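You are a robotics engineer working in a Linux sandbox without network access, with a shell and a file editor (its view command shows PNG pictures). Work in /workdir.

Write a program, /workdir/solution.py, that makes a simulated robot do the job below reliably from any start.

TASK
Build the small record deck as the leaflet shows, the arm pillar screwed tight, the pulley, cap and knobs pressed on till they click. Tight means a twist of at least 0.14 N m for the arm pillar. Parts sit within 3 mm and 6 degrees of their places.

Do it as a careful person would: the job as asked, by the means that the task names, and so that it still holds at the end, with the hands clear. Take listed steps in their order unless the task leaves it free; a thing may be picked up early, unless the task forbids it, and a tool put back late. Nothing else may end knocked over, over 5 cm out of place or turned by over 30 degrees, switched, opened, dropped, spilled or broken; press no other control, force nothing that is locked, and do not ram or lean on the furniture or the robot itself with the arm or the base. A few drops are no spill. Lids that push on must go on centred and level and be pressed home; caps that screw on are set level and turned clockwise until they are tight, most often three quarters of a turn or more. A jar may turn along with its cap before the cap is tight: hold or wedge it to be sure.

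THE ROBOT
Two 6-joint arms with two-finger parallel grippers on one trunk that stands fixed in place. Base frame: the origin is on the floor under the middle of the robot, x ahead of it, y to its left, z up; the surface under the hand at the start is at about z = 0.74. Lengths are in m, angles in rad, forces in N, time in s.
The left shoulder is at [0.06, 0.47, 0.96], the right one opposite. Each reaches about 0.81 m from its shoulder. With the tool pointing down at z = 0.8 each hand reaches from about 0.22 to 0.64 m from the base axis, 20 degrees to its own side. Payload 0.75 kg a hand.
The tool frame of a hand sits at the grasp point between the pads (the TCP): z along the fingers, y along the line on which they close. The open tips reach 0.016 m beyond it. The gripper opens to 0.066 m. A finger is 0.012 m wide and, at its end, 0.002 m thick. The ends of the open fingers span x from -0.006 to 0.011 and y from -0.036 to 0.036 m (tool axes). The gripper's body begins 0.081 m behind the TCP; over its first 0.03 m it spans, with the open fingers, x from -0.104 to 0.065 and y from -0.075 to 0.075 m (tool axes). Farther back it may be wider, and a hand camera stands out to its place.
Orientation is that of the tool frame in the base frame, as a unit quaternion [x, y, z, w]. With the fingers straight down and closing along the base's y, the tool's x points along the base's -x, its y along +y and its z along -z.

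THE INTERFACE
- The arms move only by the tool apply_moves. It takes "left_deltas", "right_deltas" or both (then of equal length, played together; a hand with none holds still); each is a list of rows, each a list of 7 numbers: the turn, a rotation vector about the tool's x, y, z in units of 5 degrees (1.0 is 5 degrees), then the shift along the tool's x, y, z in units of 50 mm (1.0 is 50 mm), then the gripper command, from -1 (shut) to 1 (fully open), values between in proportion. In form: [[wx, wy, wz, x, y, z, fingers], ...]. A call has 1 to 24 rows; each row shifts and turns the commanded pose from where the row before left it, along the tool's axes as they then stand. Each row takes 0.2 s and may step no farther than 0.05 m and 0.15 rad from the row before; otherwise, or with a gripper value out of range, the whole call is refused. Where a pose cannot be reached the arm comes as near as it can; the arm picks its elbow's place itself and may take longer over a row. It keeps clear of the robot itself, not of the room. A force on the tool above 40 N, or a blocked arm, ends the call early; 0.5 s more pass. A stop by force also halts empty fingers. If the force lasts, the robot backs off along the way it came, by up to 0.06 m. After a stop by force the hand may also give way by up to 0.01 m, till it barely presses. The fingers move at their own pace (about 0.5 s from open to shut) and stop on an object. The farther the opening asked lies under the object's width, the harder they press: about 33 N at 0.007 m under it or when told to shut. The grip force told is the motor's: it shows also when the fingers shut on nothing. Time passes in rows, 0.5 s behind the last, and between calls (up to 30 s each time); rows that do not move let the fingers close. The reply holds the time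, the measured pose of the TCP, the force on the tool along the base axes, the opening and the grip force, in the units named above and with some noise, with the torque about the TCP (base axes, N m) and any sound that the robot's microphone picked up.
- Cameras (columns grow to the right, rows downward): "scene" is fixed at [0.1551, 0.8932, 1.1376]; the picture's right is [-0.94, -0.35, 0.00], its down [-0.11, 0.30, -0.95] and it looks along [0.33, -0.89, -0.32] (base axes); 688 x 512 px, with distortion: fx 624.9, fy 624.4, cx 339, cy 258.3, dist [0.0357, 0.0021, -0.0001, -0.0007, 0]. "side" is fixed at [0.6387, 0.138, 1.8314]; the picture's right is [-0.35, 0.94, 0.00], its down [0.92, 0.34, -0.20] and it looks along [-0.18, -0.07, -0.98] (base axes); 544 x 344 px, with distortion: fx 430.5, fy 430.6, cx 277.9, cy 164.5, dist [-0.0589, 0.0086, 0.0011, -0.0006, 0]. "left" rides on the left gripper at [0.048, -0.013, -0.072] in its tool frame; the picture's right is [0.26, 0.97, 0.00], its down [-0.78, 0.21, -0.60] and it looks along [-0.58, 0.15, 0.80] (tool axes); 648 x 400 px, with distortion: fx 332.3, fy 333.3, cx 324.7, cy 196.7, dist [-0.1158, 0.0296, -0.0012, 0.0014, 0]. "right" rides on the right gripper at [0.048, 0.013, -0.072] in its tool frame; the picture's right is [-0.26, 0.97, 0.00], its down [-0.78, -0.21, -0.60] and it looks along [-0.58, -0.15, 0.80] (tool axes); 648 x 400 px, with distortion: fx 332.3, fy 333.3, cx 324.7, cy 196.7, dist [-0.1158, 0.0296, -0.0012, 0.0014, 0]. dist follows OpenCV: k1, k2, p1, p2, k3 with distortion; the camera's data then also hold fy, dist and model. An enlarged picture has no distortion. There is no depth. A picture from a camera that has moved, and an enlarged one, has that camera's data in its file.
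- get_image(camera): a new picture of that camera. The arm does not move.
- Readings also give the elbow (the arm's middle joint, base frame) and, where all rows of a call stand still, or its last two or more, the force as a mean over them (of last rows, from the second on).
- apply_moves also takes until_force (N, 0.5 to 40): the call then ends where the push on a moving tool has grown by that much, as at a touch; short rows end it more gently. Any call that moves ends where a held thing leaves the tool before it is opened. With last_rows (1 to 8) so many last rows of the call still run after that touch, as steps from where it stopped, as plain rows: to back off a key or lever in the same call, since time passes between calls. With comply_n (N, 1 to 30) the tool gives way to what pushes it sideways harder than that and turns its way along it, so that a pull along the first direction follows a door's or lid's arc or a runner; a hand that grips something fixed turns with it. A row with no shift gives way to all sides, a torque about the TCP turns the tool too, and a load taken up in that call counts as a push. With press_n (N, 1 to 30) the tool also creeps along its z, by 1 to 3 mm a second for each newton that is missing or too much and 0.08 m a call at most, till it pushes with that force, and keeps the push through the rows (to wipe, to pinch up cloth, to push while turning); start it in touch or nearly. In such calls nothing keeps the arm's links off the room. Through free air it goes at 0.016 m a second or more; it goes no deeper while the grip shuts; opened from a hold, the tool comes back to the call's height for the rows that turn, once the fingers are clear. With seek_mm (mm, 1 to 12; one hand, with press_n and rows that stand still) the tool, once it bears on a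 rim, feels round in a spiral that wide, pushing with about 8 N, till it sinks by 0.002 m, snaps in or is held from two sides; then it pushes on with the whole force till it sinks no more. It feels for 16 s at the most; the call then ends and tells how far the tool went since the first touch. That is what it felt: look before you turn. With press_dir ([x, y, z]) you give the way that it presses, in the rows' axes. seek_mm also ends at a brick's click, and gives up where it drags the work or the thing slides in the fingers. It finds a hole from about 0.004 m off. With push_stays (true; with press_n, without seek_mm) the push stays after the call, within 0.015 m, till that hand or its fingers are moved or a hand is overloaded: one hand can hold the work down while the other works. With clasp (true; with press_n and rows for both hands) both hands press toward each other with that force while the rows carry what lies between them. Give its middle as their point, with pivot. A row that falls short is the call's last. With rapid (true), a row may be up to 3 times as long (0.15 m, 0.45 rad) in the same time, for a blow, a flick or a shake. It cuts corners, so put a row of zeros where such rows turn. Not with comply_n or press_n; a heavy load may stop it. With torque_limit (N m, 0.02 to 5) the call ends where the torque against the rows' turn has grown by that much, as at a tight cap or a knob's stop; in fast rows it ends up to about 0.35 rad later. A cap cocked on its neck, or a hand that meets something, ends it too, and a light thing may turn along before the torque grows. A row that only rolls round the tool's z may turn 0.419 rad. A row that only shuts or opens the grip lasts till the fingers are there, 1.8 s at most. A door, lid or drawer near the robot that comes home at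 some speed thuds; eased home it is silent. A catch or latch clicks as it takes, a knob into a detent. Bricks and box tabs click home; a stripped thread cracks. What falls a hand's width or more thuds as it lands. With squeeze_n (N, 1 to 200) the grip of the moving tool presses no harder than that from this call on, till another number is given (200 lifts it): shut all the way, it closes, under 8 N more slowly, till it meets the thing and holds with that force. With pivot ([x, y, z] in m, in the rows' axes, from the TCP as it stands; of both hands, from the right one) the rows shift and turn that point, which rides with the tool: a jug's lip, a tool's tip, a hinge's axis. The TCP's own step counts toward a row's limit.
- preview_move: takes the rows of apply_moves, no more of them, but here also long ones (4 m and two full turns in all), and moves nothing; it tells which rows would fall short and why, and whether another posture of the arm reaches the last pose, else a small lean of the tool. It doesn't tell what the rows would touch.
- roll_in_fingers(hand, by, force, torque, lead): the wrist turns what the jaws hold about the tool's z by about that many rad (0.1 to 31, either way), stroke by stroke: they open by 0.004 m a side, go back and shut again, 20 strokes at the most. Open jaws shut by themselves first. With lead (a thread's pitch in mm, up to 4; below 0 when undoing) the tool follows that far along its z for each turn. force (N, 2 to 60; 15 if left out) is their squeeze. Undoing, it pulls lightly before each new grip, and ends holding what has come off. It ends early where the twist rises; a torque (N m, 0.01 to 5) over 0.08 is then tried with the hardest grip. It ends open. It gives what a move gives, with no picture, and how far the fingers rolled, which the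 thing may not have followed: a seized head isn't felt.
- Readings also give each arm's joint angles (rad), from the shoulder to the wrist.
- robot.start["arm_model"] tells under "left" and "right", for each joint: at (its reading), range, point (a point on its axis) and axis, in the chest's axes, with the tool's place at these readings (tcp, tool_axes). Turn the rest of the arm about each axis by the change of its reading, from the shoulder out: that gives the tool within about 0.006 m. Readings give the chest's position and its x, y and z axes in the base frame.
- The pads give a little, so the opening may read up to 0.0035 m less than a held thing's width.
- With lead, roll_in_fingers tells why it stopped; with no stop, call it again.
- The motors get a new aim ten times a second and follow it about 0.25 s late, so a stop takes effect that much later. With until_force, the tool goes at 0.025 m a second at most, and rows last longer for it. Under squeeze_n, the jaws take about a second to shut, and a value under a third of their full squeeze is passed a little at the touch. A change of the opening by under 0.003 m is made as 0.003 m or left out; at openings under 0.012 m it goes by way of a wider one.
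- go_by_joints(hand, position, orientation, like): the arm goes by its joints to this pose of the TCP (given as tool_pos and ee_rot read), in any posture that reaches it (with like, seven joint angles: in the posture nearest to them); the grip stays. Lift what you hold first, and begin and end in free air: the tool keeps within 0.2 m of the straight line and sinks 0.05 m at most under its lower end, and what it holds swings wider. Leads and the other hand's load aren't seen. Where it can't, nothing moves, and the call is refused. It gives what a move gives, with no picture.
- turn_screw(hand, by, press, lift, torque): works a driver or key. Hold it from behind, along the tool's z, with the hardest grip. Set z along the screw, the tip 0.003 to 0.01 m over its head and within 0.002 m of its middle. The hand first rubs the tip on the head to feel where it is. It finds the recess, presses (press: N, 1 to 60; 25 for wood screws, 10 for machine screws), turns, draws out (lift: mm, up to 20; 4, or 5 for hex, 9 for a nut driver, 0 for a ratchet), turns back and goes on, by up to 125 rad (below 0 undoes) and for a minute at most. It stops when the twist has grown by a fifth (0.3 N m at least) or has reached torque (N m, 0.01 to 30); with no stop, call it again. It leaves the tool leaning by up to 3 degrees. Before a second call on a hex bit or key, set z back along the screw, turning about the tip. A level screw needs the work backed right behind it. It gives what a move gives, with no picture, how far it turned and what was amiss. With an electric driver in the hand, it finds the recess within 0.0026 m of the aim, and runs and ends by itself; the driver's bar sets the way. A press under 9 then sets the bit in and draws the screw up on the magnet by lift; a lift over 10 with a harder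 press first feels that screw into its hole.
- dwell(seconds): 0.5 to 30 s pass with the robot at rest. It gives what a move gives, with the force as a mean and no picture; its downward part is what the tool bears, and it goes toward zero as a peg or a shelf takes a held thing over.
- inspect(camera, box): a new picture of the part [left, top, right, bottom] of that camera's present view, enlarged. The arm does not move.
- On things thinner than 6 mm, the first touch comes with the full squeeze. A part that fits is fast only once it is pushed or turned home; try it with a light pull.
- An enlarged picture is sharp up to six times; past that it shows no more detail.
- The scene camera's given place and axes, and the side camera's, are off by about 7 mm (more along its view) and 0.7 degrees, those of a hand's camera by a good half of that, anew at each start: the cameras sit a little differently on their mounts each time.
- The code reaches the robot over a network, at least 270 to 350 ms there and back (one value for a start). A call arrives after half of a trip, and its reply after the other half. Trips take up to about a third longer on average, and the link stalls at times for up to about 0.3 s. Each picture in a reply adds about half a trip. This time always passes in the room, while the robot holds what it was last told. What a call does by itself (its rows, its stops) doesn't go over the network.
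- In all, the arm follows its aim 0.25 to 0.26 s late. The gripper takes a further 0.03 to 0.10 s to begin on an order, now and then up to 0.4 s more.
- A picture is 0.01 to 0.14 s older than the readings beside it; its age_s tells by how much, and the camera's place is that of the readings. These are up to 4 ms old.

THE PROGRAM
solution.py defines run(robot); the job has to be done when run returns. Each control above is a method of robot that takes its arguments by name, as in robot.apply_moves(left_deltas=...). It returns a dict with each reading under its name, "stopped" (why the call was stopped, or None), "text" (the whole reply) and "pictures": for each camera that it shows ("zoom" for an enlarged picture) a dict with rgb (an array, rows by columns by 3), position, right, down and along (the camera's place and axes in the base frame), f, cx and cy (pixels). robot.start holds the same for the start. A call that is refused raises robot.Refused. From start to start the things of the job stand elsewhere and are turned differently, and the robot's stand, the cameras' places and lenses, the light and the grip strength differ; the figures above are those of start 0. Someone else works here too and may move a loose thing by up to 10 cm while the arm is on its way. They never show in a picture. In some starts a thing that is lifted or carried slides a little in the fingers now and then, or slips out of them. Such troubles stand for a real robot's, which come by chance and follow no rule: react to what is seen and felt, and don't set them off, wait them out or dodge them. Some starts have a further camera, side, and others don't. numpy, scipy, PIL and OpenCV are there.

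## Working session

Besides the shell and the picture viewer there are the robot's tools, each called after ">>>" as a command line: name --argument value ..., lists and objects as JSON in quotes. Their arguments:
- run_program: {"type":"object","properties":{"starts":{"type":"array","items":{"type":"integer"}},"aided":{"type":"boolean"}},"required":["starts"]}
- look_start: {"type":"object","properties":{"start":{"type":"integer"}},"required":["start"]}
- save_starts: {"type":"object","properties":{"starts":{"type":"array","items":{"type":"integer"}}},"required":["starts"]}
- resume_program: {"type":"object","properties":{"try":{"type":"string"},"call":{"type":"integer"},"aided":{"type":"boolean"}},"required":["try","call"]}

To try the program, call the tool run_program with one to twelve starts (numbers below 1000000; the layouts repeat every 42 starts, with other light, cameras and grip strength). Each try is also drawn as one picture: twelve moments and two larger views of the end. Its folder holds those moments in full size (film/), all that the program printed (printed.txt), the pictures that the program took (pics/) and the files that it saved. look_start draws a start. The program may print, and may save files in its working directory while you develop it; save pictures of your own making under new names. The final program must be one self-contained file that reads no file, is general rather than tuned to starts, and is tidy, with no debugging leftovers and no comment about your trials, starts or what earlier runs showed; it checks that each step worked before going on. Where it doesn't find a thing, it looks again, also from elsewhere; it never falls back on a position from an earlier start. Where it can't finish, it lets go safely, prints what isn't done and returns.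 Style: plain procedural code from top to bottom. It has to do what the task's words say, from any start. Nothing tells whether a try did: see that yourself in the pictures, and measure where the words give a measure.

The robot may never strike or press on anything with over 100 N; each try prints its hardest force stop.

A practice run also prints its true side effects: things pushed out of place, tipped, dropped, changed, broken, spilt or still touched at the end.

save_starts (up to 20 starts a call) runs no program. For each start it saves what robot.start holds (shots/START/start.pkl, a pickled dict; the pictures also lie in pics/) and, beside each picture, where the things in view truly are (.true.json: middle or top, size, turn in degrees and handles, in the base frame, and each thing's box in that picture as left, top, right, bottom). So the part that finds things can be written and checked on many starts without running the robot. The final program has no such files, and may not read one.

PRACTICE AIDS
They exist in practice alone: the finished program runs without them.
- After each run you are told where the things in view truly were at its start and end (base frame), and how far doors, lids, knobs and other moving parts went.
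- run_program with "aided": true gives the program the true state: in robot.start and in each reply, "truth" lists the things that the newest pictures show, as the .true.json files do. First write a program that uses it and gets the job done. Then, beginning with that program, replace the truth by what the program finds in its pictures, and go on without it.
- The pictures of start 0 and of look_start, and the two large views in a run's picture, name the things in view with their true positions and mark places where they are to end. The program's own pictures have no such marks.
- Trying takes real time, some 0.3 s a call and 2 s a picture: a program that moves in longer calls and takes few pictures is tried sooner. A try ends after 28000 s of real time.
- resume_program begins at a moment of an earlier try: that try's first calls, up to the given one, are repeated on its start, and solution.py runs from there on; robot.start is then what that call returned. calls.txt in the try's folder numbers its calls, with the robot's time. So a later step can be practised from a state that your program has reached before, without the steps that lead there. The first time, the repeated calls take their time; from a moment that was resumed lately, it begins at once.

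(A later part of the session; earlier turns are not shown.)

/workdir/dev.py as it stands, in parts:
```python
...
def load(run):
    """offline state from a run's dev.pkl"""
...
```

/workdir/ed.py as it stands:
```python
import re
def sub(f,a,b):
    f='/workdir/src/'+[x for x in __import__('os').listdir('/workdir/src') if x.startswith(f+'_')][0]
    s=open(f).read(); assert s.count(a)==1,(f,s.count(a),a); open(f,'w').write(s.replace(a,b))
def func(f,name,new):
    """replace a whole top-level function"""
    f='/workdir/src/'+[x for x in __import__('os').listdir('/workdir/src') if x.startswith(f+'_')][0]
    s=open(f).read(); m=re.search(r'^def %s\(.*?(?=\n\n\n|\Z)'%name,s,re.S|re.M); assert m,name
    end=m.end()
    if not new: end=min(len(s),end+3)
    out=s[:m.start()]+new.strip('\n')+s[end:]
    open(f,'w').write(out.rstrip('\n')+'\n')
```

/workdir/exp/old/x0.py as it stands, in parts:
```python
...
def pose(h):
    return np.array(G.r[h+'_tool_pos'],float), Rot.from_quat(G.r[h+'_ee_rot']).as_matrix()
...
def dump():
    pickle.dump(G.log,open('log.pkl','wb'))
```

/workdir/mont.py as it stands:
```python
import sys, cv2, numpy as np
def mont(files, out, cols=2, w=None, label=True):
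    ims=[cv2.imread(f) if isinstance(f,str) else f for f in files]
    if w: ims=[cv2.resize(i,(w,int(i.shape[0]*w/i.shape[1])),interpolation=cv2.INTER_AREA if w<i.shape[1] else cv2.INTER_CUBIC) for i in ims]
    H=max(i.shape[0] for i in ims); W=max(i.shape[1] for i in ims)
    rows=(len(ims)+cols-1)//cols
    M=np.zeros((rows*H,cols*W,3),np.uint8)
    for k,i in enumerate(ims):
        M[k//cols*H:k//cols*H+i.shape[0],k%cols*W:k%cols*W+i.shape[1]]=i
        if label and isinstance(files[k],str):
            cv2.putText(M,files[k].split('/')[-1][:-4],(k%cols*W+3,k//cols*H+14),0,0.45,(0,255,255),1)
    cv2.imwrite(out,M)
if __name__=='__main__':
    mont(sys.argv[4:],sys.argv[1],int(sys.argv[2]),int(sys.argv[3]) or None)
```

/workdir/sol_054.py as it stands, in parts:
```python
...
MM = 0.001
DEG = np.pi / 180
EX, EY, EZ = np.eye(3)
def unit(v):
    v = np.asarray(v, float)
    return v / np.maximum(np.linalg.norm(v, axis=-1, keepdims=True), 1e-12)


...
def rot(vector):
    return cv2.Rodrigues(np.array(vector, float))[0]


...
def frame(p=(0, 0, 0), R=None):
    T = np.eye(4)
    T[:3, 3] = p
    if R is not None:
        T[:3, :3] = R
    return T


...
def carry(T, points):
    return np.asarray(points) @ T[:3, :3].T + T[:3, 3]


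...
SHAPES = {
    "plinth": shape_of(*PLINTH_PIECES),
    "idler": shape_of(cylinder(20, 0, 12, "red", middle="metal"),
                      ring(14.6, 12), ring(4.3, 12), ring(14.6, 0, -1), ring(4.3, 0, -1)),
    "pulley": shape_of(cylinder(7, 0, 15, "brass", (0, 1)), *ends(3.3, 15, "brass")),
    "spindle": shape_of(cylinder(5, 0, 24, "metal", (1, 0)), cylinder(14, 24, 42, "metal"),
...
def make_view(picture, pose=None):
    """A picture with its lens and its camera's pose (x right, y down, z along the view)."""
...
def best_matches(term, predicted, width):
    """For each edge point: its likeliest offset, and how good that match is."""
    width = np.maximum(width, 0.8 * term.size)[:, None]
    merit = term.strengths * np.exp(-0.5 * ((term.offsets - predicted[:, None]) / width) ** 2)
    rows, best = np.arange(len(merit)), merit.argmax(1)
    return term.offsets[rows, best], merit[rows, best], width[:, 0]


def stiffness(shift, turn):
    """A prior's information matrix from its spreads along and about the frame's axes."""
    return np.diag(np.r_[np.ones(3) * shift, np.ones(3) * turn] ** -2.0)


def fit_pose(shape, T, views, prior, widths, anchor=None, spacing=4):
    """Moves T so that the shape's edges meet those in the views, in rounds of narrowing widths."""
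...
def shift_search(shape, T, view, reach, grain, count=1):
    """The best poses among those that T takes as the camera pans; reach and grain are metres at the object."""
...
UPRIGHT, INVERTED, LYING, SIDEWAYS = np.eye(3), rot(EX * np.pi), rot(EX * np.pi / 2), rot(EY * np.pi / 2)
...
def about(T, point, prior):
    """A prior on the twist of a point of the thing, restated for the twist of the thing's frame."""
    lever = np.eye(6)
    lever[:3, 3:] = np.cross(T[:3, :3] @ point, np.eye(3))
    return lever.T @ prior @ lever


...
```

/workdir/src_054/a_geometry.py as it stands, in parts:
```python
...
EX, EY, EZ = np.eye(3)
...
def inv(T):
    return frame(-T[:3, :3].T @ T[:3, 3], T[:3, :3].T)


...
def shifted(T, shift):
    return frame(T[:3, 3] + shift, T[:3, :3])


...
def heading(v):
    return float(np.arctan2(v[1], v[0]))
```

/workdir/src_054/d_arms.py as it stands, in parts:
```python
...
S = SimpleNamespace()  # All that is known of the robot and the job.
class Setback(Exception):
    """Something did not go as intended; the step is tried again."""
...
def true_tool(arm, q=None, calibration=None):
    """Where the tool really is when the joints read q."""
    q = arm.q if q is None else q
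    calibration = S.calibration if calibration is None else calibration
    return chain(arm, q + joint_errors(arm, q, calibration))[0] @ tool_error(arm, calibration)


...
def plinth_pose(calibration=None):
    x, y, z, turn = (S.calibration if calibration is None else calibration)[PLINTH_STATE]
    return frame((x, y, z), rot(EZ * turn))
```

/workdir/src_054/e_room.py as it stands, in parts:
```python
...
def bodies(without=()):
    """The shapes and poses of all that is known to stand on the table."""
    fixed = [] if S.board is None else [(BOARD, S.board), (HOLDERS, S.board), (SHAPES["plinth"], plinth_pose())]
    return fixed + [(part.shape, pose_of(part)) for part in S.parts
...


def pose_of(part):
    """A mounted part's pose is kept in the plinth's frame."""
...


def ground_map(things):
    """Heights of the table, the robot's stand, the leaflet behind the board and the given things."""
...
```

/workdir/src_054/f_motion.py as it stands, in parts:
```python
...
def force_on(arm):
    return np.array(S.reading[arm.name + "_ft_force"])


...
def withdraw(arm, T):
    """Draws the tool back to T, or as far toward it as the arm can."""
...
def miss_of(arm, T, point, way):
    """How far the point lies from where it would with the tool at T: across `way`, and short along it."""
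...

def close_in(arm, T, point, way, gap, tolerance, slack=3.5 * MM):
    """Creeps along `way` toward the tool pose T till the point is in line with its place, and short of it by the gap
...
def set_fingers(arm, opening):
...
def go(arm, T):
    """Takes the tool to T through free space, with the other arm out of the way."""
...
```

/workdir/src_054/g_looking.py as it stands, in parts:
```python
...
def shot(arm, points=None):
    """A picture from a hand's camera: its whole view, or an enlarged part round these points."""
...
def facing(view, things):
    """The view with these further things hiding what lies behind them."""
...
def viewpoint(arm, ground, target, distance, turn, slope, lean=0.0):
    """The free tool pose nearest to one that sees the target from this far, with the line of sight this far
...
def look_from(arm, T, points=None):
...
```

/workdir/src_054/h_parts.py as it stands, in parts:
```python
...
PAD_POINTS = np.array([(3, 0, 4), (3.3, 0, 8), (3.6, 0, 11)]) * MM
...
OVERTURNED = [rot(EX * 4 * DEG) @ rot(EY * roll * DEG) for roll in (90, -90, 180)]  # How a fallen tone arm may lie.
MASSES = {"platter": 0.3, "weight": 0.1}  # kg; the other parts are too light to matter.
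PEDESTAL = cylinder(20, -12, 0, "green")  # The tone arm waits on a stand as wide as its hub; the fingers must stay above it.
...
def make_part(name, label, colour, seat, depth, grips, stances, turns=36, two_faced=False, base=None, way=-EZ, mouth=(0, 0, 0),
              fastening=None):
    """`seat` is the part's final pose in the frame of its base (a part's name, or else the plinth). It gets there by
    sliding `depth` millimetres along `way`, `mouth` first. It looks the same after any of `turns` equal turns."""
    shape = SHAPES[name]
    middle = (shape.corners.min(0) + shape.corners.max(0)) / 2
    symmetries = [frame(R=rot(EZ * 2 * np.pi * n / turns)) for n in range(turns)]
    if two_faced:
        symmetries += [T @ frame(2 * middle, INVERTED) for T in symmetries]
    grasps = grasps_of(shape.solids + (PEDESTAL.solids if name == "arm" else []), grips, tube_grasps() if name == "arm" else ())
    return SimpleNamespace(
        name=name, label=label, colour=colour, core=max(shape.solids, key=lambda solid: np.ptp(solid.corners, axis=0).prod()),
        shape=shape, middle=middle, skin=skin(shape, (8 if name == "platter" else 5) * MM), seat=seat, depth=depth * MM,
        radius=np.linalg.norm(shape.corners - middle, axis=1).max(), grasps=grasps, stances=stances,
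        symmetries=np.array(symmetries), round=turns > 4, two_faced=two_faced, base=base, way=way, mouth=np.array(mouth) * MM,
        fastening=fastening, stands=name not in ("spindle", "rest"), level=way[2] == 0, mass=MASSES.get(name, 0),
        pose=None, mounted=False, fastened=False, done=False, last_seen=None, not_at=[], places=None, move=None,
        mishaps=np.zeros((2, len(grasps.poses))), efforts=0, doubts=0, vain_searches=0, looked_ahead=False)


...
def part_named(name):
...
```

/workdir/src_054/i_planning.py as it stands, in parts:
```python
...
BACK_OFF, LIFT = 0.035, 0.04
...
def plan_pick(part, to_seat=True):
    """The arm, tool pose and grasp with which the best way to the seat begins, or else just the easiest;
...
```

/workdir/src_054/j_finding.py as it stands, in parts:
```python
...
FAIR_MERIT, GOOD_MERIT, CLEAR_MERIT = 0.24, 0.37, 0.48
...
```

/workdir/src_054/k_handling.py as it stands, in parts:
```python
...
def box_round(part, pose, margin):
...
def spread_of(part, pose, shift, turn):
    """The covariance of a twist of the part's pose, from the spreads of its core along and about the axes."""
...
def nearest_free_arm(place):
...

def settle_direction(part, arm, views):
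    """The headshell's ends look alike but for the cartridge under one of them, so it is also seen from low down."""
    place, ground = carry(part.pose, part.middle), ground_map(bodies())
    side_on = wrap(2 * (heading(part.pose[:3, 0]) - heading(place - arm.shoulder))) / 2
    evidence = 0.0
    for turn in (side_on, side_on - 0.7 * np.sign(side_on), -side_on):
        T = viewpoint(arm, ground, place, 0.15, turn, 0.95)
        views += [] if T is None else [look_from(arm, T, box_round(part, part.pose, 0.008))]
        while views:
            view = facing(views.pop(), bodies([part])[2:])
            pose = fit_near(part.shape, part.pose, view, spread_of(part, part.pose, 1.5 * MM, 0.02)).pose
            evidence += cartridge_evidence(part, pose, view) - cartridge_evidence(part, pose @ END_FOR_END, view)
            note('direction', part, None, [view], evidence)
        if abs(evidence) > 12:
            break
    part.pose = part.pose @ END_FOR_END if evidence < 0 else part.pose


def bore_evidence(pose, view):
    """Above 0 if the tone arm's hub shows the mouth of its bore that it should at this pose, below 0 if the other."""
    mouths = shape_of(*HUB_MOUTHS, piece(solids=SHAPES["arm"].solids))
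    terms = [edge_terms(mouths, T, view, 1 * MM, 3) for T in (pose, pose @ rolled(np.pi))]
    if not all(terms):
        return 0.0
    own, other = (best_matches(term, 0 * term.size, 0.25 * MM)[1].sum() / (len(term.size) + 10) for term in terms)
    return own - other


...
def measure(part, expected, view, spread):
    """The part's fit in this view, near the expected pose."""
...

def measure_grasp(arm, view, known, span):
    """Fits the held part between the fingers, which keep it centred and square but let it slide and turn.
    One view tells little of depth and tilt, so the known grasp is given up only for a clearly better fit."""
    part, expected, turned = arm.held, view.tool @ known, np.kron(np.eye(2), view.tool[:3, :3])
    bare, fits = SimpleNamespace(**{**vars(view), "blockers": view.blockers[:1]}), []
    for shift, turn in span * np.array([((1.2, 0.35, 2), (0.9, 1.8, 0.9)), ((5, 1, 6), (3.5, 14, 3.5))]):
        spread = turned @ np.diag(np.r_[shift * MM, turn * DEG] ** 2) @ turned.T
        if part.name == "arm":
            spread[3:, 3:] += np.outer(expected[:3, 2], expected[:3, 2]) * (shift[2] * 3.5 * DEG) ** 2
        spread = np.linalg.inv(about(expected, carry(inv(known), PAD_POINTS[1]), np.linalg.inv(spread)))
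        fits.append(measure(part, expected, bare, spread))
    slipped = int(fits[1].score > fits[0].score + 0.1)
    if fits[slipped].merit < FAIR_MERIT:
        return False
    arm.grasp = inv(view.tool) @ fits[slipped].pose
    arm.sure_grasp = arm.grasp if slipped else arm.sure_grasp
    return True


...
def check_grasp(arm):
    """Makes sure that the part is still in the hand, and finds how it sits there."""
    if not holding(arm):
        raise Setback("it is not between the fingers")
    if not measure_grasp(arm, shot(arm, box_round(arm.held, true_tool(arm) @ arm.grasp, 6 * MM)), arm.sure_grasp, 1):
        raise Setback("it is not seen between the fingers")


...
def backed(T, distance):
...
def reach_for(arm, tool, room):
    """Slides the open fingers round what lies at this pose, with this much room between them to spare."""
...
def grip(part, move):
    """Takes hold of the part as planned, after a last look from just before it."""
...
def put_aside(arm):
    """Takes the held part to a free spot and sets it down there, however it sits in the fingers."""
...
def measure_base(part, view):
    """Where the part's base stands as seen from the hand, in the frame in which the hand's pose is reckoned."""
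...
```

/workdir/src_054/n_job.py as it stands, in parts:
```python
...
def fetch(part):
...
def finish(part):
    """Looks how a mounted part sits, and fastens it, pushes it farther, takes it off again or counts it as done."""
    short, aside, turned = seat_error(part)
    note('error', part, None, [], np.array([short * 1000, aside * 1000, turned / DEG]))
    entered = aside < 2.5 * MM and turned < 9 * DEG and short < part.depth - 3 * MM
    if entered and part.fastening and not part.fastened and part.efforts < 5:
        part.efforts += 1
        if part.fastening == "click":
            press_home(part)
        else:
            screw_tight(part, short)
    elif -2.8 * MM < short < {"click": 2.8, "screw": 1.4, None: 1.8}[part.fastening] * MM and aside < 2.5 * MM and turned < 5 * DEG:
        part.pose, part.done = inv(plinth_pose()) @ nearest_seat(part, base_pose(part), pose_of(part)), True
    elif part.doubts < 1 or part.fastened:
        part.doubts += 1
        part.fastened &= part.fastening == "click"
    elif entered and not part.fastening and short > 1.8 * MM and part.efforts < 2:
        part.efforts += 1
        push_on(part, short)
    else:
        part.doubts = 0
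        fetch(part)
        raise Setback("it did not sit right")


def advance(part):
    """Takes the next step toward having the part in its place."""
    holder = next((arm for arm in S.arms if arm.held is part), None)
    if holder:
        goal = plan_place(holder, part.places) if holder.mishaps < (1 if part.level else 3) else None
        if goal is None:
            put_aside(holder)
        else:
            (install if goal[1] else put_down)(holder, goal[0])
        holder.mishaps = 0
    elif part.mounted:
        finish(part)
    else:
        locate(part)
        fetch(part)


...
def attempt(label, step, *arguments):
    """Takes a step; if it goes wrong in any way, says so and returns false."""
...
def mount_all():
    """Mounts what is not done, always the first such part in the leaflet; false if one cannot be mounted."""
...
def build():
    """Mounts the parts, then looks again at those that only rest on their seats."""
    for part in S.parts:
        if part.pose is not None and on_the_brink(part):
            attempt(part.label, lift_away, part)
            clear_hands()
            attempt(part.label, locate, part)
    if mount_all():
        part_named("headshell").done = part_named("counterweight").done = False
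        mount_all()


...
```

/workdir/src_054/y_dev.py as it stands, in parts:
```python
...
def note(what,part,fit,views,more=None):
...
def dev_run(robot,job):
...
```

```bash
cd /workdir && python3 - <<'E'
import glob,json
for s in range(42):
    for f in glob.glob('shots/%d/**/*.true.json'%s,recursive=True):
        d=json.load(open(f)); d=d if isinstance(d,list) else d.get('things',d)
        t=[x for x in d if 'spindle' in str(x.get('name',x))]
        if t:
            if s==0: print(t[0])
            v=[v for k,v in t[0].items() if isinstance(v,list) and len(v)==3][0]
            if v[2]<0.772: print(s,v,end='; ')
            break
E
sed -n 145,150p src/g_looking.py; cat src/y_dev.py; cat exp/drop.py; cat exp/d3.py; for r in runs/054_*; do echo $r $(ls $r/pics | grep -c zoom.png); done
```

```text
{'name': 'platter spindle', 'centre': [0.359, 0.247, 0.785], 'size': [0.028, 0.028, 0.07], 'yaw': 160.0, 'tilt': 0, 'foot_top_z': [0.75, 0.82], 'box': [352, 149, 365, 162]}
26 [0.459, 0.375, 0.754]; 38 [0.339, 0.272, 0.764];     widths = np.array([w * MM for w in (4, 2.5, 1.5, 1, 0.7, 0.4, 0.3) if w * MM < 1.5 * reach + 0.5 * MM])
    fits = [fit_pose(shape, T, [view], prior, widths if T is expected else widths[widths < max(1.6 * MM, reach / 4)], expected)
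            for T in starts]
    return max(fits, key=lambda fit: fit.score)




# ================================================================ development hooks
import pickle, time, traceback, os
np.set_printoptions(precision=2,suppress=True,linewidth=220)
U6=np.r_[[1000]*3,[57.3]*3]
DEV=SimpleNamespace(views=[],calls=[],n=0,k=0,last_truth=None,log=None,t0=time.time())
class Spy:
    def __init__(s,r): s.r=r; s.start=r.start; s.Refused=r.Refused
    def __getattr__(s,name):
        def call(**k):
            DEV.n+=1; r=getattr(s.r,name)(**k)
            DEV.calls.append((name,k,{a:b for a,b in r.items() if a!='pictures'}))
            if r.get('truth'): DEV.last_truth=r['truth']
            extra=[l for l in r.get('text','').split('\n') if l and not l.startswith(('left','right','t:','chest'))]
            if name not in('get_image','inspect') and (r.get('stopped') or any(w in r['text'] for w in('heard','reach'))): log('  !',name,r.get('stopped'),' | '.join(extra)[:300])
            return r
        return call
def log(*a):
    if DEV.log is None: DEV.log=open('log.txt','w')
    print('%4d %4.0f'%(DEV.n,time.time()-DEV.t0),*a,file=DEV.log,flush=True)
def dev_draw(view,items,scale=1):
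    img=np.ascontiguousarray(view.rgb[:,:,::-1])
    for k,(shape,T) in enumerate(items):
        e,px,n,d=visible_edges(shape,T,view,7)
        for p in px: cv2.circle(img,(int(p[0]*16),int(p[1]*16)),14,[(0,255,0),(255,0,255),(0,255,255),(255,255,0)][k%4],-1,cv2.LINE_AA,4)
    return img
def dev_pack(v):
    d={k:x for k,x in vars(v).items() if k not in('levels','cache','arm','blockers','carried','rgb')}
    d['png']=cv2.imencode('.jpg',v.rgb,[cv2.IMWRITE_JPEG_QUALITY,95,cv2.IMWRITE_JPEG_SAMPLING_FACTOR,cv2.IMWRITE_JPEG_SAMPLING_FACTOR_444])[1]; d['arm']=v.arm.name; d['gap']=v.arm.gap
    return d
def note(what,part,fit,views,more=None):
    if what=='checkpoint':
        if os.path.exists('ck_%d%s.pkl'%([p is part for p in S.parts].index(True),part.name)): return log('AGAIN',part.name)
        take_reading(S.robot.dwell(seconds=0.5)); return checkpoint('%d%s'%([p is part for p in S.parts].index(True),part.name))
    if what=='found': DEV.views=views; dev_dump(board=S.board); DEV.views=views=[]
    DEV.k+=1; s=''
    if fit is not None:
        s='merit %.2f edge %.2f n %d'%(getattr(fit,'merit',0),fit.score,fit.count)
        if what=='measure' or what=='plinth': s+=' moved %s'%(twist_between(more,fit.pose)*U6); more=None
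        else: s+=' at %s axis %s'%(carry(fit.pose,part.middle)*1000,fit.pose[:3,2])
    name=part.name if part else 'plinth'
    for i,v in enumerate(views):
        os.makedirs('n',exist_ok=True)
        cv2.imwrite('n/%03d_%s_%s%d.jpg'%(DEV.k,what,name,i),dev_draw(v,[(SHAPES[name],fit.pose)] if fit else []))
    if views: pickle.dump(dict(views=[dict(dev_pack(v),blockers=v.blockers) for v in views],pose=fit and fit.pose,name=name,green=views[0].arm.__dict__.get('green')),open('n/%03d.pkl'%DEV.k,'wb'))
    log('#%d'%DEV.k,what,name,s,'' if more is None else more)
def dev_dump(**more):
    pickle.dump(dict(views=[dev_pack(v) for v in DEV.views],calls=DEV.calls,n0=DEV.n-len(DEV.calls),cal=S.calibration,doubt=S.doubt,
        mounts={a.name:(a.mount,a.given_mount) for a in S.arms},**more),open('dev.pkl','wb'))
def checkpoint(tag):
    robot=S.robot; S.robot=None; reading=S.reading; S.reading={k:v for k,v in reading.items() if k!='pictures'}
    for seen in S.sightings: seen.rgb=None
    pickle.dump((vars(S),DEV.n),open('ck_%s.pkl'%tag,'wb')); S.robot=robot; log('CHECKPOINT',tag,DEV.n)
def restore(robot,path):
    d,DEV.n=pickle.load(open(path,'rb')); vars(S).update(d); S.robot=robot
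    old=S.parts; S.parts=list_parts()
    for a,b in zip(old,S.parts):
        for key in ('pose','mounted','fastened','done','last_seen','clicks'):
            if hasattr(a,key): setattr(b,key,getattr(a,key))
        for arm in S.arms:
            if arm.held is a: arm.held=b
    if 'left_tool_pos' in robot.start: take_reading(robot.start)
def dev_run(robot,job):
    robot=Spy(robot)
    try: job(robot)
    except Exception: log(traceback.format_exc()); print('CRASH')
    pickle.dump((DEV.calls),open('calls.pkl','wb'))
def true_of(label):
    return [t for t in (DEV.last_truth or []) if label.split()[-1] in t['name']]
# practice harness: opens the fingers at a random point of a carry toward the seat
DROP=SimpleNamespace(left={},armed=False,rng=np.random.default_rng(1),span=(0.15,0.95))
plain_line_up,plain_follow,plain_examine=line_up,follow,examine
def line_up(arm,tool):
    DROP.armed=DROP.left.get(arm.held.label,0)>0
    try: return plain_line_up(arm,tool)
    finally: DROP.armed=False
def follow(arm,path,free=True):
    if DROP.armed and arm.held and len(path)>8:
        DROP.armed=False; DROP.left[arm.held.label]-=1
        n=int(len(path)*DROP.rng.uniform(*DROP.span))
        plain_follow(arm,path[:max(n-2,1)],False)
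        T=true_tool(arm); tube=(T@arm.grasp)[:3,1]
        T=frame(T[:3,3]+EZ*0.03,rot(tube*DROP.rng.choice([-1,1])*DROP.rng.uniform(0.6,0.85))@T[:3,:3])
        if arm.held.name=='arm' and not out_of_range(np.array(straight_path(arm,T)),0) and clearance(ground_map(bodies()),T,hand_points(0.03)[0],ROOMY)>0.01:
            plain_follow(arm,paced(arm,np.array(straight_path(arm,T)),0.02),False); set_fingers(arm,0.045)
        else:
            arm.opening=arm.gap+0.005
            plain_follow(arm,path[max(n-2,1):n+2],False)
        set_fingers(arm,0)
        log('DROPPED',arm.held.label,n,len(path),true_tool(arm)[:3,3],arm.gap)
        return False
    return plain_follow(arm,path,free)
def tell(part):
    for t in (DEV.last_truth or []):
        if t['name'].split()[-1]==part.label.split()[-1]: log('TRUTH',t['name'],t['centre'],t['yaw'],t.get('tilt'),t.get('foot_top_z'))
def examine(part):
    m=plain_examine(part); tell(part)
    if m: log('BELIEF',part.label,(carry(part.pose,part.middle)*1000).round(),'tilt %.0f'%(angle_between(part.pose[:3,2],EZ)/DEG),'merit %.2f'%m)
    return m
plain_find_parts=find_parts
def find_parts(views,near=None):
    if any(p.move for p in S.parts):
        os.makedirs('n',exist_ok=True)
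        pickle.dump([dict(dev_pack(v),blockers=v.blockers) for v in views],open('n/survey%d.pkl'%DEV.n,'wb')); checkpoint('s%d'%DEV.n)
    plain_find_parts(views,near)
    log('FOUND',[(p.name,round(p.fit.merit,2)) for p in S.parts if p.move and p.pose is not None and not p.mounted and hasattr(p,'fit')])
def job(robot):
    start_up(robot); get_ready('scene')
    DROP.rng=np.random.default_rng(int(plinth_pose()[0,3]*1e5)); DROP.span=(0.15,0.95)
    for part in S.parts:
        if part.pose is not None and on_the_brink(part):
            attempt(part.label, lift_away, part); clear_hands(); attempt(part.label, locate, part)
    needs={'platter':'spindle','arm':'pillar'}
    for part in S.parts:
        base=part.base or needs.get(part.name)
        if base and not part_named(base).done: continue
        note('checkpoint', part, None, [])
        DROP.left[part.label]=1
        upset,bad,t=False,0,time.time()
        while not part.done and bad<7 and time.time()-t<(1300 if part.name in('pillar','arm') else 800) and time.time()-DEV.t0<5400:
            upset=not attempt(part.label,recover if upset else advance,part); bad+=upset
        log('RESULT',part.label,part.done,bad,round(time.time()-t))
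        if not part.done: clear_hands()
    clear_hands()
    print([p.label for p in S.parts if not p.done])
def run(robot): dev_run(robot,job)
runs/054_start128782 146
runs/054_start232625 95
runs/054_start305447 106
runs/054_start352490 80
runs/054_start416092 103
runs/054_start618306 106
runs/054_start670439 96
runs/054_start813805 143
runs/054_start858695 95
runs/054_start888105 98
```

```bash
cd /workdir && cat > exp/sp1.py <<'E'
import glob,json,pickle,sys,time
from multiprocessing import Pool
from sol_054 import *
sh=SHAPES['spindle']; HUB=EZ*33*MM; FL=frame(2*HUB,INVERTED)
def load(f):
    d=json.load(open(f[:-4]+'.json')); d['rgb']=cv2.imread(f)[:,:,::-1]; return make_view(d)
def find(f):
    v=load(f); lying='352490' in f and (int(f.split('/')[-1][:3])<243 or int(f.split('/')[-1][:3])>800)
    Rs=[rot(EZ*a*DEG)@LYING for a in range(0,180,8)] if lying else [np.eye(3)]
    hits=[]
    for R in Rs:
        for d in 0.085*1.07**np.arange(14):
            T=frame(carry(v.pose,EZ*d)-R@HUB,R)
            hits+=shift_search(sh,T,v,0.03,1.5*MM)
    hits.sort(key=lambda h:-h[0])
    fits=[fit_pose(sh,T@F,[v],about(T@F,HUB,stiffness(8*MM,0.12)),np.array([2.5,1.5,1,.7,.4,.3])*MM) for _,T in hits[:3] for F in(np.eye(4),FL)]
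    if not fits: return f,0,None
    b=max(fits,key=lambda x:x.score); return f,b.score,b.pose
if __name__=='__main__':
    fs=[]
    for r in sorted(glob.glob('runs/054_*')):
        z=sorted(glob.glob(r+'/pics/???_zoom.png')); fs+=z[16:] if '352490' in r else z[12:42]
    out=[o for o in Pool(2).map(find,fs) if o[1]>0.36]
    pickle.dump(out,open('tmp/sp.pkl','wb')); print(len(fs),len(out))
E
time ./py exp/sp1.py
cat > exp/sp2.py <<'E'
import pickle
from exp.sp1 import *
def pins(pose,view):
    out=[]
    for T in (pose,pose@FL):
        fit=fit_pose(sh,T,[view],about(T,HUB,stiffness(1*MM,2*DEG)),np.array([1.3,0.8,0.5,0.3])*MM)
        t=fit.terms[0]; m=best_matches(t,0*t.size,0.25*MM)[1]; p=t.edges[:,12]
        side=(p!=1)&(np.abs(unit(t.edges[:,3:6])[:,2])>0.9)
        out.append((fit.score,m[p!=1].sum()/((p!=1).sum()+10),m[side].sum()/(side.sum()+10)))
    return np.array(out[0])-out[1]
np.set_printoptions(precision=2,suppress=True)
for f,s,T in pickle.load(open('tmp/sp.pkl','rb')):
    v=load(f)
    if T[2,2]<-0.5: T=T@FL
    W=fit_pose(sh,T@FL,[v],about(T@FL,HUB,stiffness(3*MM,4*DEG)),np.array([2,1.3,0.8,0.5,0.3])*MM).pose
    print(f[14:20],f[-12:-9],'%.2f'%s,'%.1f'%T[2,2],pins(T,v),-pins(W,v))
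E
./py exp/sp2.py > tmp/sp2.txt; grep 352490 tmp/sp2.txt | head -50; echo; grep -v 352490 tmp/sp2.txt | awk 'NR%2==0' | head -50
```

```text
334 107
352490 232 0.36 -0.2 [0.08 0.12 0.16] [ 0.03 -0.07 -0.1 ]
352490 241 0.54 0.1 [0.17 0.24 0.34] [0.12 0.12 0.23]
352490 244 0.82 1.0 [-0.31 -0.5  -0.47] [-0.31 -0.49 -0.47]
352490 273 0.65 1.0 [-0.28 -0.34 -0.25] [-0.29 -0.34 -0.25]
352490 279 0.70 1.0 [-0.14 -0.28 -0.12] [-0.14 -0.28 -0.12]
352490 310 0.83 1.0 [-0.3  -0.59 -0.6 ] [-0.3  -0.58 -0.6 ]
352490 337 0.75 1.0 [-0.23 -0.45 -0.35] [-0.23 -0.46 -0.36]
352490 356 0.75 1.0 [-0.23 -0.46 -0.36] [-0.23 -0.46 -0.36]
352490 358 0.72 1.0 [-0.23 -0.38 -0.33] [-0.23 -0.39 -0.33]
352490 384 0.83 1.0 [-0.3  -0.6  -0.63] [-0.3  -0.6  -0.62]
352490 406 0.83 1.0 [-0.3  -0.56 -0.59] [-0.28 -0.55 -0.59]
352490 507 0.84 1.0 [-0.29 -0.57 -0.59] [-0.29 -0.56 -0.58]
352490 569 0.68 1.0 [-0.22 -0.47 -0.38] [-0.23 -0.47 -0.38]
352490 603 0.84 1.0 [-0.35 -0.64 -0.63] [-0.35 -0.64 -0.63]
352490 644 0.83 1.0 [-0.29 -0.55 -0.58] [-0.29 -0.55 -0.59]
352490 665 0.83 1.0 [-0.3  -0.58 -0.61] [-0.31 -0.58 -0.61]
352490 705 0.84 1.0 [-0.13 -0.43 -0.23] [-0.13 -0.43 -0.23]
352490 726 0.82 1.0 [-0.11 -0.43 -0.22] [-0.11 -0.43 -0.22]
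352490 764 0.69 1.0 [-0.19 -0.39 -0.26] [-0.19 -0.39 -0.26]
352490 767 0.53 1.0 [-0.01 -0.06 -0.04] [ 0.   -0.16 -0.07]
352490 775 0.86 1.0 [-0.13 -0.41 -0.17] [-0.12 -0.41 -0.17]
352490 817 0.76 -0.0 [0.24 0.47 0.47] [0.42 0.43 0.39]
352490 859 0.79 -0.0 [0.44 0.43 0.44] [0.44 0.42 0.42]
352490 863 0.43 -0.1 [0.23 0.31 0.39] [0.33 0.47 0.48]

128782 228 0.76 1.0 [0.2  0.41 0.64] [0.21 0.42 0.65]
128782 239 0.73 1.0 [0.25 0.49 0.62] [0.26 0.49 0.6 ]
128782 267 0.74 1.0 [0.25 0.47 0.58] [0.25 0.48 0.58]
128782 272 0.42 1.0 [ 0.02  0.01 -0.01] [ 0.03  0.   -0.02]
232625 191 0.78 1.0 [0.22 0.46 0.67] [0.23 0.47 0.67]
232625 202 0.78 1.0 [0.28 0.56 0.72] [0.27 0.56 0.71]
232625 230 0.41 1.0 [ 0.   -0.04  0.  ] [ 0.   -0.05 -0.02]
232625 318 0.50 1.0 [0.02 0.05 0.18] [ 0.03 -0.02  0.04]
232625 362 0.39 1.0 [0.04 0.15 0.35] [0.02 0.09 0.28]
305447 210 0.40 1.0 [0.12 0.28 0.45] [0.12 0.3  0.45]
305447 221 0.74 1.0 [0.19 0.39 0.5 ] [0.21 0.41 0.51]
305447 267 0.41 1.0 [ 0.   -0.03  0.01] [ 0.02 -0.02  0.02]
305447 280 0.45 1.0 [ 0.02 -0.04  0.  ] [ 0.03 -0.02  0.  ]
305447 311 0.38 1.0 [0.03 0.04 0.02] [0.04 0.04 0.02]
305447 376 0.48 1.0 [0.1  0.15 0.14] [0.11 0.15 0.13]
416092 213 0.43 1.0 [0.04 0.08 0.03] [0.04 0.08 0.03]
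416092 343 0.48 1.0 [0.42 0.45 0.65] [0.39 0.34 0.55]
416092 356 0.83 1.0 [0.3  0.6  0.71] [0.3  0.59 0.7 ]
416092 384 0.40 1.0 [ 0.   -0.04 -0.02] [ 0.01 -0.04 -0.01]
416092 397 0.37 1.0 [0.04 0.03 0.02] [0.03 0.04 0.06]
618306 204 0.78 1.0 [0.22 0.47 0.58] [0.22 0.46 0.56]
618306 216 0.76 1.0 [0.16 0.25 0.44] [0.16 0.23 0.41]
618306 245 0.43 1.0 [ 0.01 -0.03 -0.02] [ 0.02 -0.01 -0.  ]
618306 259 0.40 1.0 [0.05 0.07 0.1 ] [0.05 0.04 0.06]
618306 379 0.40 1.0 [-0.05 -0.08  0.1 ] [-0.02 -0.04  0.17]
670439 209 0.74 1.0 [0.25 0.52 0.74] [0.25 0.52 0.74]
670439 235 0.44 1.0 [ 0.   -0.04 -0.02] [ 0.01 -0.03 -0.01]
670439 342 0.44 1.0 [0.1  0.24 0.3 ] [0.09 0.2  0.23]
813805 207 0.79 1.0 [0.3  0.56 0.65] [0.3  0.56 0.65]
813805 217 0.80 1.0 [0.31 0.58 0.64] [0.31 0.58 0.65]
813805 242 0.46 1.0 [ 0.01 -0.03 -0.01] [ 0.02 -0.05 -0.02]
813805 287 0.39 1.0 [ 0.04  0.05 -0.  ] [-0.03 -0.03 -0.11]
813805 367 0.38 1.0 [0.05 0.13 0.13] [0.05 0.08 0.08]
858695 231 0.80 1.0 [0.32 0.62 0.75] [0.32 0.62 0.75]
858695 259 0.38 1.0 [ 0.01 -0.01  0.  ] [ 0.01 -0.04 -0.02]
858695 272 0.36 1.0 [-0.05 -0.08 -0.08] [-0.05 -0.12 -0.12]
858695 358 0.37 1.0 [0.04 0.11 0.24] [0.03 0.06 0.19]
888105 196 0.38 1.0 [-0.04  0.05  0.02] [-0.04  0.04  0.02]
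888105 231 0.75 1.0 [0.35 0.62 0.7 ] [0.42 0.5  0.58]
888105 260 0.66 1.0 [0.19 0.36 0.44] [0.19 0.36 0.44]
888105 265 0.39 1.0 [ 0.01 -0.04 -0.01] [-0.01 -0.06 -0.04]
real	0m44.344s
user	1m25.502s
sys	0m0.441s
```

```bash
cd /workdir && python3 mont.py tmp/m.png 2 750 start0/pics/000_scene.png start0/pics/000_side.png; grep -n "^def close_in" -A22 src/f_motion.py | cut -d- -f2-; grep -n "^def set_fingers" -A12 src/f_motion.py | cut -d- -f2-; grep -n "^def lean" -A16 src/f_motion.py | cut -d- -f2-; grep -n "^def withdraw" -A14 src/f_motion.py | cut -d- -f2-; grep -n "^def listen" -A22 src/*.py | cut -d- -f3-
```

```text
195:def close_in(arm, T, point, way, gap, tolerance, slack=3.5 * MM):
    """Creeps along `way` toward the tool pose T till the point is in line with its place, and short of it by the gap
    or up to `slack` more."""
    for _ in range(8):
        across, short = miss_of(arm, T, point, way)
        spare = short - gap
        note('close', None, None, [], np.r_[across, spare] * 1000)
        if norm(across) < tolerance and -1 * MM < spare < slack:
            return
        if force_on(arm) @ way < -17 and spare > 3 * MM:
            raise Setback("something is in the way")
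        step = spare - 0.3 * slack
        must(nudge(arm, point, 0.85 * across + way * np.minimum(step, max(2 * MM, step - 2 * MM)), way))


def lean(arm, force, point):
    """Makes a point of the tool press on what it touches with this force; false if the call was cut short."""
    strain = strain_for(arm, force, point)
    edge = np.clip(strain / 0.01, -1, 1) * (0.5, 1, 1, 0, 0, 0)
    return command(arm, np.linspace(arm.aim, arm.q + strain - arm.lag - FRICTION_BAND * (1 - edge) / 2, 4)[1:])


def set_fingers(arm, opening):
217:def set_fingers(arm, opening):
    arm.opening = float(np.clip(opening, 0, FULL_GAP))
    send_rows(arm, np.zeros((2, 6)))


def way_up(arm, q, ground, points):
    """Joint readings that lead straight up from q till these points on the tool are well clear of everything."""
    path, T = [q], true_tool(arm, q)
    while len(path) < 10 and clearance(ground, T, points, ROOMY) < 0.012 and within_reach(arm, shifted(T, EZ * 0.008), -0.05):
        T = shifted(T, EZ * 0.008)
        path.append(reading_for(arm, T))

210:def lean(arm, force, point):
    """Makes a point of the tool press on what it touches with this force; false if the call was cut short."""
    strain = strain_for(arm, force, point)
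    edge = np.clip(strain / 0.01, -1, 1) * (0.5, 1, 1, 0, 0, 0)
    return command(arm, np.linspace(arm.aim, arm.q + strain - arm.lag - FRICTION_BAND * (1 - edge) / 2, 4)[1:])


def set_fingers(arm, opening):
    arm.opening = float(np.clip(opening, 0, FULL_GAP))
    send_rows(arm, np.zeros((2, 6)))


def way_up(arm, q, ground, points):
    """Joint readings that lead straight up from q till these points on the tool are well clear of everything."""
    path, T = [q], true_tool(arm, q)
    while len(path) < 10 and clearance(ground, T, points, ROOMY) < 0.012 and within_reach(arm, shifted(T, EZ * 0.008), -0.05):
        T = shifted(T, EZ * 0.008)
149:def withdraw(arm, T):
    """Draws the tool back to T, or as far toward it as the arm can."""
    path = np.array(straight_path(arm, T))
    while len(path) > 1 and out_of_range(path, 0.1):
        path = path[:-1]
    if len(path) > 1:
        follow(arm, paced(arm, path, 0.007), free=False)


CUBE = np.stack(np.meshgrid(*[np.linspace(-1, 1, 21)] * 3), -1).reshape(-1, 3)


def nudge(arm, point, shift, way, free=True):
    """Shifts a point that rides with the tool by a few millimetres, most exactly across `way`.

src/f_motion.py:23:def listen(reply):
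    """Notes when a part is heard to click home or to pop off again; it is the one that a hand is nearest to."""
    sounds = " ".join(line for line in reply.get("text", "").splitlines() if "heard" in line)
    for sound in re.findall("snap|click|pop", sounds):
        parts = [part for part in S.parts if part.fastening == "click" and part.fastened == (sound == "pop")]
        part = min(parts, key=distance_to_hands, default=None)
        if part and np.isfinite(distance_to_hands(part)):
            part.fastened, part.done, part.efforts = sound != "pop", False, 0
            note('heard', part, None, [], sound)
    return reply


def take_reading(reading):
    S.reading = listen(reading)
    for arm in S.arms:
        arm.q = joints_at(arm, read_tool(arm), np.delete(reading[arm.name + "_joint angles"], 2) * JOINT_SIGNS[arm.name])
        arm.gap = reading[arm.name + "_finger_gap"]


def read_tool(arm):
    return frame(S.reading[arm.name + "_tool_pos"], Rotation.from_quat(S.reading[arm.name + "_ee_rot"]).as_matrix())
```

View /workdir/tmp/m.png

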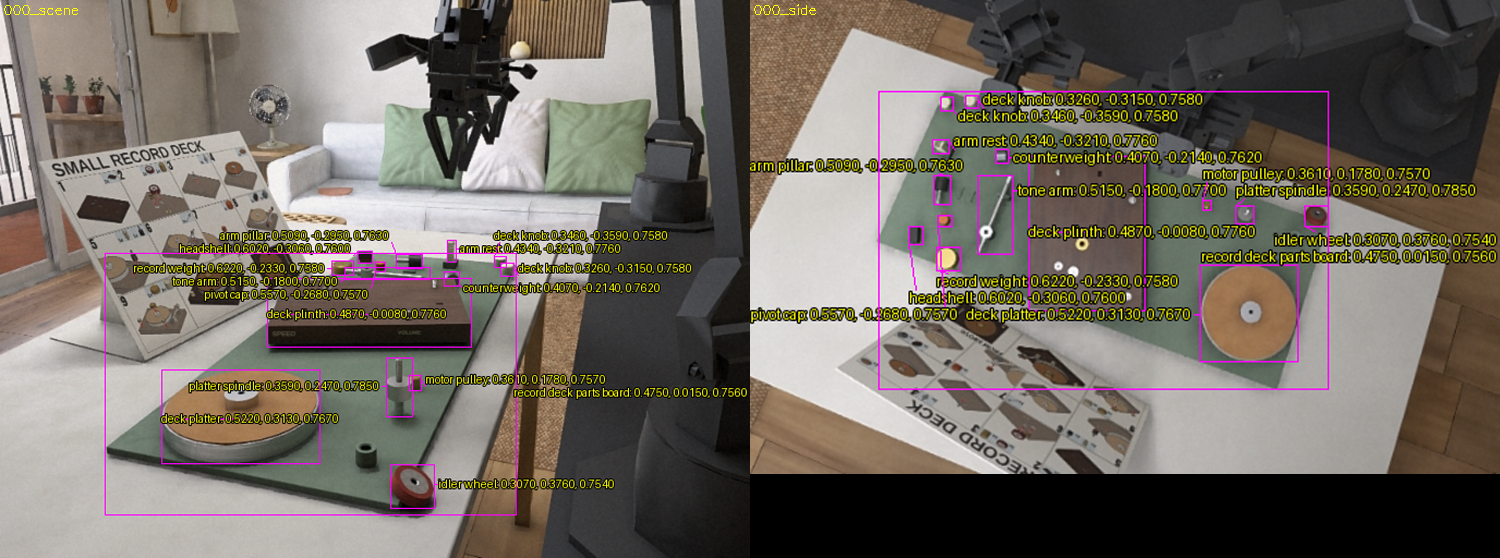

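```bash
cd /workdir && grep -n "^def viewpoint" -A24 src/*.py | cut -d- -f3-; cat > tmp/e.py <<'E'
from ed import *
sub('h','''MASSES = {''','''PINS_SWAPPED = frame(EZ * 66 * MM, INVERTED)  # Turns the spindle end for end about its hub.
MASSES = {''')
sub('h','efforts=0, doubts=0, vain_searches=0,','efforts=0, doubts=0, misfits=0, vain_searches=0,')
sub('k','''def bore_evidence(pose, view):''','''def pin_evidence(part, pose, view):
    """Above 0 if the spindle's thick and thin pins are seen at the ends where this pose has them, below 0 if swapped."""
    scores = []
    for T in (pose, pose @ PINS_SWAPPED):
        prior = about(T, part.core.centre, stiffness(1 * MM, 2 * DEG))
        terms = fit_pose(part.shape, T, [view], prior, np.array([1.3, 0.8, 0.5, 0.3]) * MM).terms
        pins = np.hstack([[]] + [best_matches(term, 0 * term.size, 0.25 * MM)[1][term.edges[:, 12] != 1] for term in terms])
        scores.append(pins.sum() / (len(pins) + 10))
    note('pins', part, None, [], np.array(scores))
    return scores[0] - scores[1]


def bore_evidence(pose, view):''')
sub('k','''        settle_direction(part, arm, views)
    elif''','''        settle_direction(part, arm, views)
    elif part.name == "spindle" and fit.pose[2, 2] < 0.7 and sum(pin_evidence(part, fit.pose, view) for view in views) < 0:
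        part.pose = fit.pose @ PINS_SWAPPED
    elif''')
sub('k','''    if not measure_grasp(arm, shot(arm, box_round(arm.held, true_tool(arm) @ arm.grasp, 6 * MM)), arm.sure_grasp, 1):
        raise Setback("it is not seen between the fingers")
''','''    view = shot(arm, box_round(arm.held, true_tool(arm) @ arm.grasp, 6 * MM))
    if not measure_grasp(arm, view, arm.sure_grasp, 1):
        raise Setback("it is not seen between the fingers")
    if arm.held.name == "spindle" and pin_evidence(arm.held, view.tool @ arm.grasp, past_the_hand(view)) < -0.1:
        arm.grasp = arm.sure_grasp = arm.grasp @ PINS_SWAPPED
        raise Setback("it is held the wrong way round")
''')
sub('k','''def measure_grasp(arm, view, known, span):''','''def past_the_hand(view):
    """The view with only the hand hiding anything, not the part that it holds."""
    return SimpleNamespace(**{**vars(view), "blockers": view.blockers[:1]})


def measure_grasp(arm, view, known, span):''')
sub('k','''    part, expected, turned = arm.held, view.tool @ known, np.kron(np.eye(2), view.tool[:3, :3])
    bare, fits = SimpleNamespace(**{**vars(view), "blockers": view.blockers[:1]}), []
''','''    part, expected, turned, fits = arm.held, view.tool @ known, np.kron(np.eye(2), view.tool[:3, :3]), []
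''')
sub('k','measure(part, expected, bare, spread)','measure(part, expected, past_the_hand(view), spread)')
sub('n','''        part.doubts = 0
        fetch(part)''','''        part.doubts, part.misfits = 0, part.misfits + 1
        fetch(part)''')
sub('n','''if holder.mishaps < (1 if part.level else 3) else None
        if goal is None:
            put_aside(holder)
''','''if holder.mishaps < (1 if part.level else 3) and part.misfits < 3 else None
        if goal is None:
            put_aside(holder)
            part.misfits = 0
''')
sub('n','''    """Mounts the parts, then looks again at those that only rest on their seats."""''','''    """Mounts the parts, sets the tone arm straight, then looks again at the parts that only rest on it."""''')
sub('n','''    if mount_all():
''','''    if mount_all():
        attempt("tone arm", centre_tone_arm)
''')
open('src/k_handling.py','a').write('''

def swerve_of(part):
    """Looks down on the headshell: how far it is to the side of its place over the plinth; 0 if that can't be seen."""
    middle = carry(pose_of(part), part.middle)
    arm = nearest_free_arm(middle)
    T = viewpoint(arm, ground_map(bodies()), middle, 0.19, 0, 0.4)
    if T is None:
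        return 0.0
    place = measure_base(part_named("arm"), look_from(arm, T)) @ part.pose
    view = facing(shot(arm, box_round(part, place, 8 * MM)), bodies([part])[2:])
    fit = measure(part, place, view, spread_of(part, place, np.array([2, 2, 0.5]) * MM, 2.5 * DEG))
    return (carry(inv(place) @ fit.pose, part.middle) - part.middle)[0] * (fit.merit > GOOD_MERIT)


def shove_to_place(part):
    """Closes the fingers round the headshell's place just as far as it is wide, so that they shift it without a grip."""
    part.mishaps[:, part.grasps.widths > part.grasps.widths.min()] += 5
    move = plan_pick(part, to_seat=False)
    if move is None or move.width > part.grasps.widths.min():
        raise Setback("it cannot be set straight")
    arm, on_plinth = move.arm, inv(plinth_pose()) @ move.tool
    arm.opening = move.width + move.room
    go(arm, backed(move.tool, BACK_OFF))
    tool = measure_base(part_named("arm"), shot(arm)) @ on_plinth
    reach_for(arm, tool, move.room / 2)
    close_in(arm, tool, PAD_POINTS[1], tool[:3, 2], 0, 0.7 * MM, 2 * MM)
    for room in (0.5 * MM, move.room):
        set_fingers(arm, move.width + room)
        note('shove', part, None, [], np.r_[arm.gap * 1000, miss_of(arm, tool, PAD_POINTS[1], tool[:3, 2])[0] @ tool[:3, 1] * 1000, force_on(arm)])
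    withdraw(arm, backed(true_tool(arm), BACK_OFF))


def centre_tone_arm():
    """The tone arm has play in its rest, which may leave the headshell well beside its place."""
    part = part_named("headshell")
    for _ in range(3):
        if abs(swerve_of(part)) < 1.6 * MM:
            return
        shove_to_place(part)
''')
E
PYTHONPATH=. python3 tmp/e.py
cat > exp/run_c.py <<'E'
def true_swerve():
    t={x['name']:x for x in (DEV.last_truth or [])}
    if 'headshell' not in t or 'deck plinth' not in t: return None
    p,h=t['deck plinth'],t['headshell']; a=heading(plinth_pose()[:3,0])
    return [round(float((rot(-EZ*b)@(np.array(h['centre'])-p['centre']))[0]*1000-105),1) for b in (p['yaw']*DEG,a)],h['yaw']-p['yaw']
plain_swerve=swerve_of
def swerve_of(part):
    s=plain_swerve(part); log('SWERVE %.1f'%(s*1000),true_swerve()); return s
plain_centre=centre_tone_arm
def centre_tone_arm():
    part=part_named('headshell'); plain_centre()
    for side in (1,-1):
        pose=part.pose; part.pose=shifted(pose,EX*side*3*MM); log('PROVOKE',side)
        try: shove_to_place(part)
        finally: part.pose=pose
        plain_centre()
plain_examine=examine
FLIP=[1]
def examine(part):
    m=plain_examine(part)
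    if part.name=='spindle' and m and part.pose[2,2]<0.5 and FLIP and part.pose[2,3]>S.board[2,3]+0.009:
        FLIP.pop(); part.pose=part.pose@PINS_SWAPPED; log('FLIPPED ON PURPOSE')
    if part.name=='spindle' and m: FLIP.clear()
    return m
whole_job=run
def run(robot): dev_run(robot,whole_job)
E
./mk exp/run_c.py
```

```text
src/g_looking.py:168:def viewpoint(arm, ground, target, distance, turn, slope, lean=0.0):
    """The free tool pose nearest to one that sees the target from this far, with the line of sight this far
    turned from the arm's own heading and sloped from the vertical."""
    outward, options = heading(target - arm.shoulder), []
    sight = np.array([-np.sin(SIGHT_SLOPE), 0, np.cos(SIGHT_SLOPE)])
    for more_turn in (0, -0.4, 0.4, -0.8, 0.8, -1.3, 1.3):
        for more_slope in np.arange(-0.3, 0.8, 0.1):
            for farther in (0, 0.03, 0.07):
                R = tool_turned(outward + turn + more_turn, slope + more_slope - SIGHT_SLOPE, lean)
                T = frame(target - R @ (arm.mount[:3, 3] + sight * (distance + farther)), R)
                options.append((abs(more_turn) + 2 * abs(more_slope) + 10 * farther, T))
    poses = np.array([T for _, T in sorted(options, key=lambda option: option[0])])
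    poses = poses[within_reach(arm, poses, 0.03)]
    poses = poses[clearance(ground, poses, hand_points(FULL_GAP)[0], ROOMY) > 0.012]
    return poses[0] if len(poses) else None


def look_from(arm, T, points=None):
    arm.opening = arm.opening if arm.held else FULL_GAP
    go(arm, T)
    return shot(arm, points)


def plinth_seen_by(camera):
    """Roughly where the plinth stands, wherever that is, as the scene camera or a hand's camera shows it."""
2915 solution.py
```

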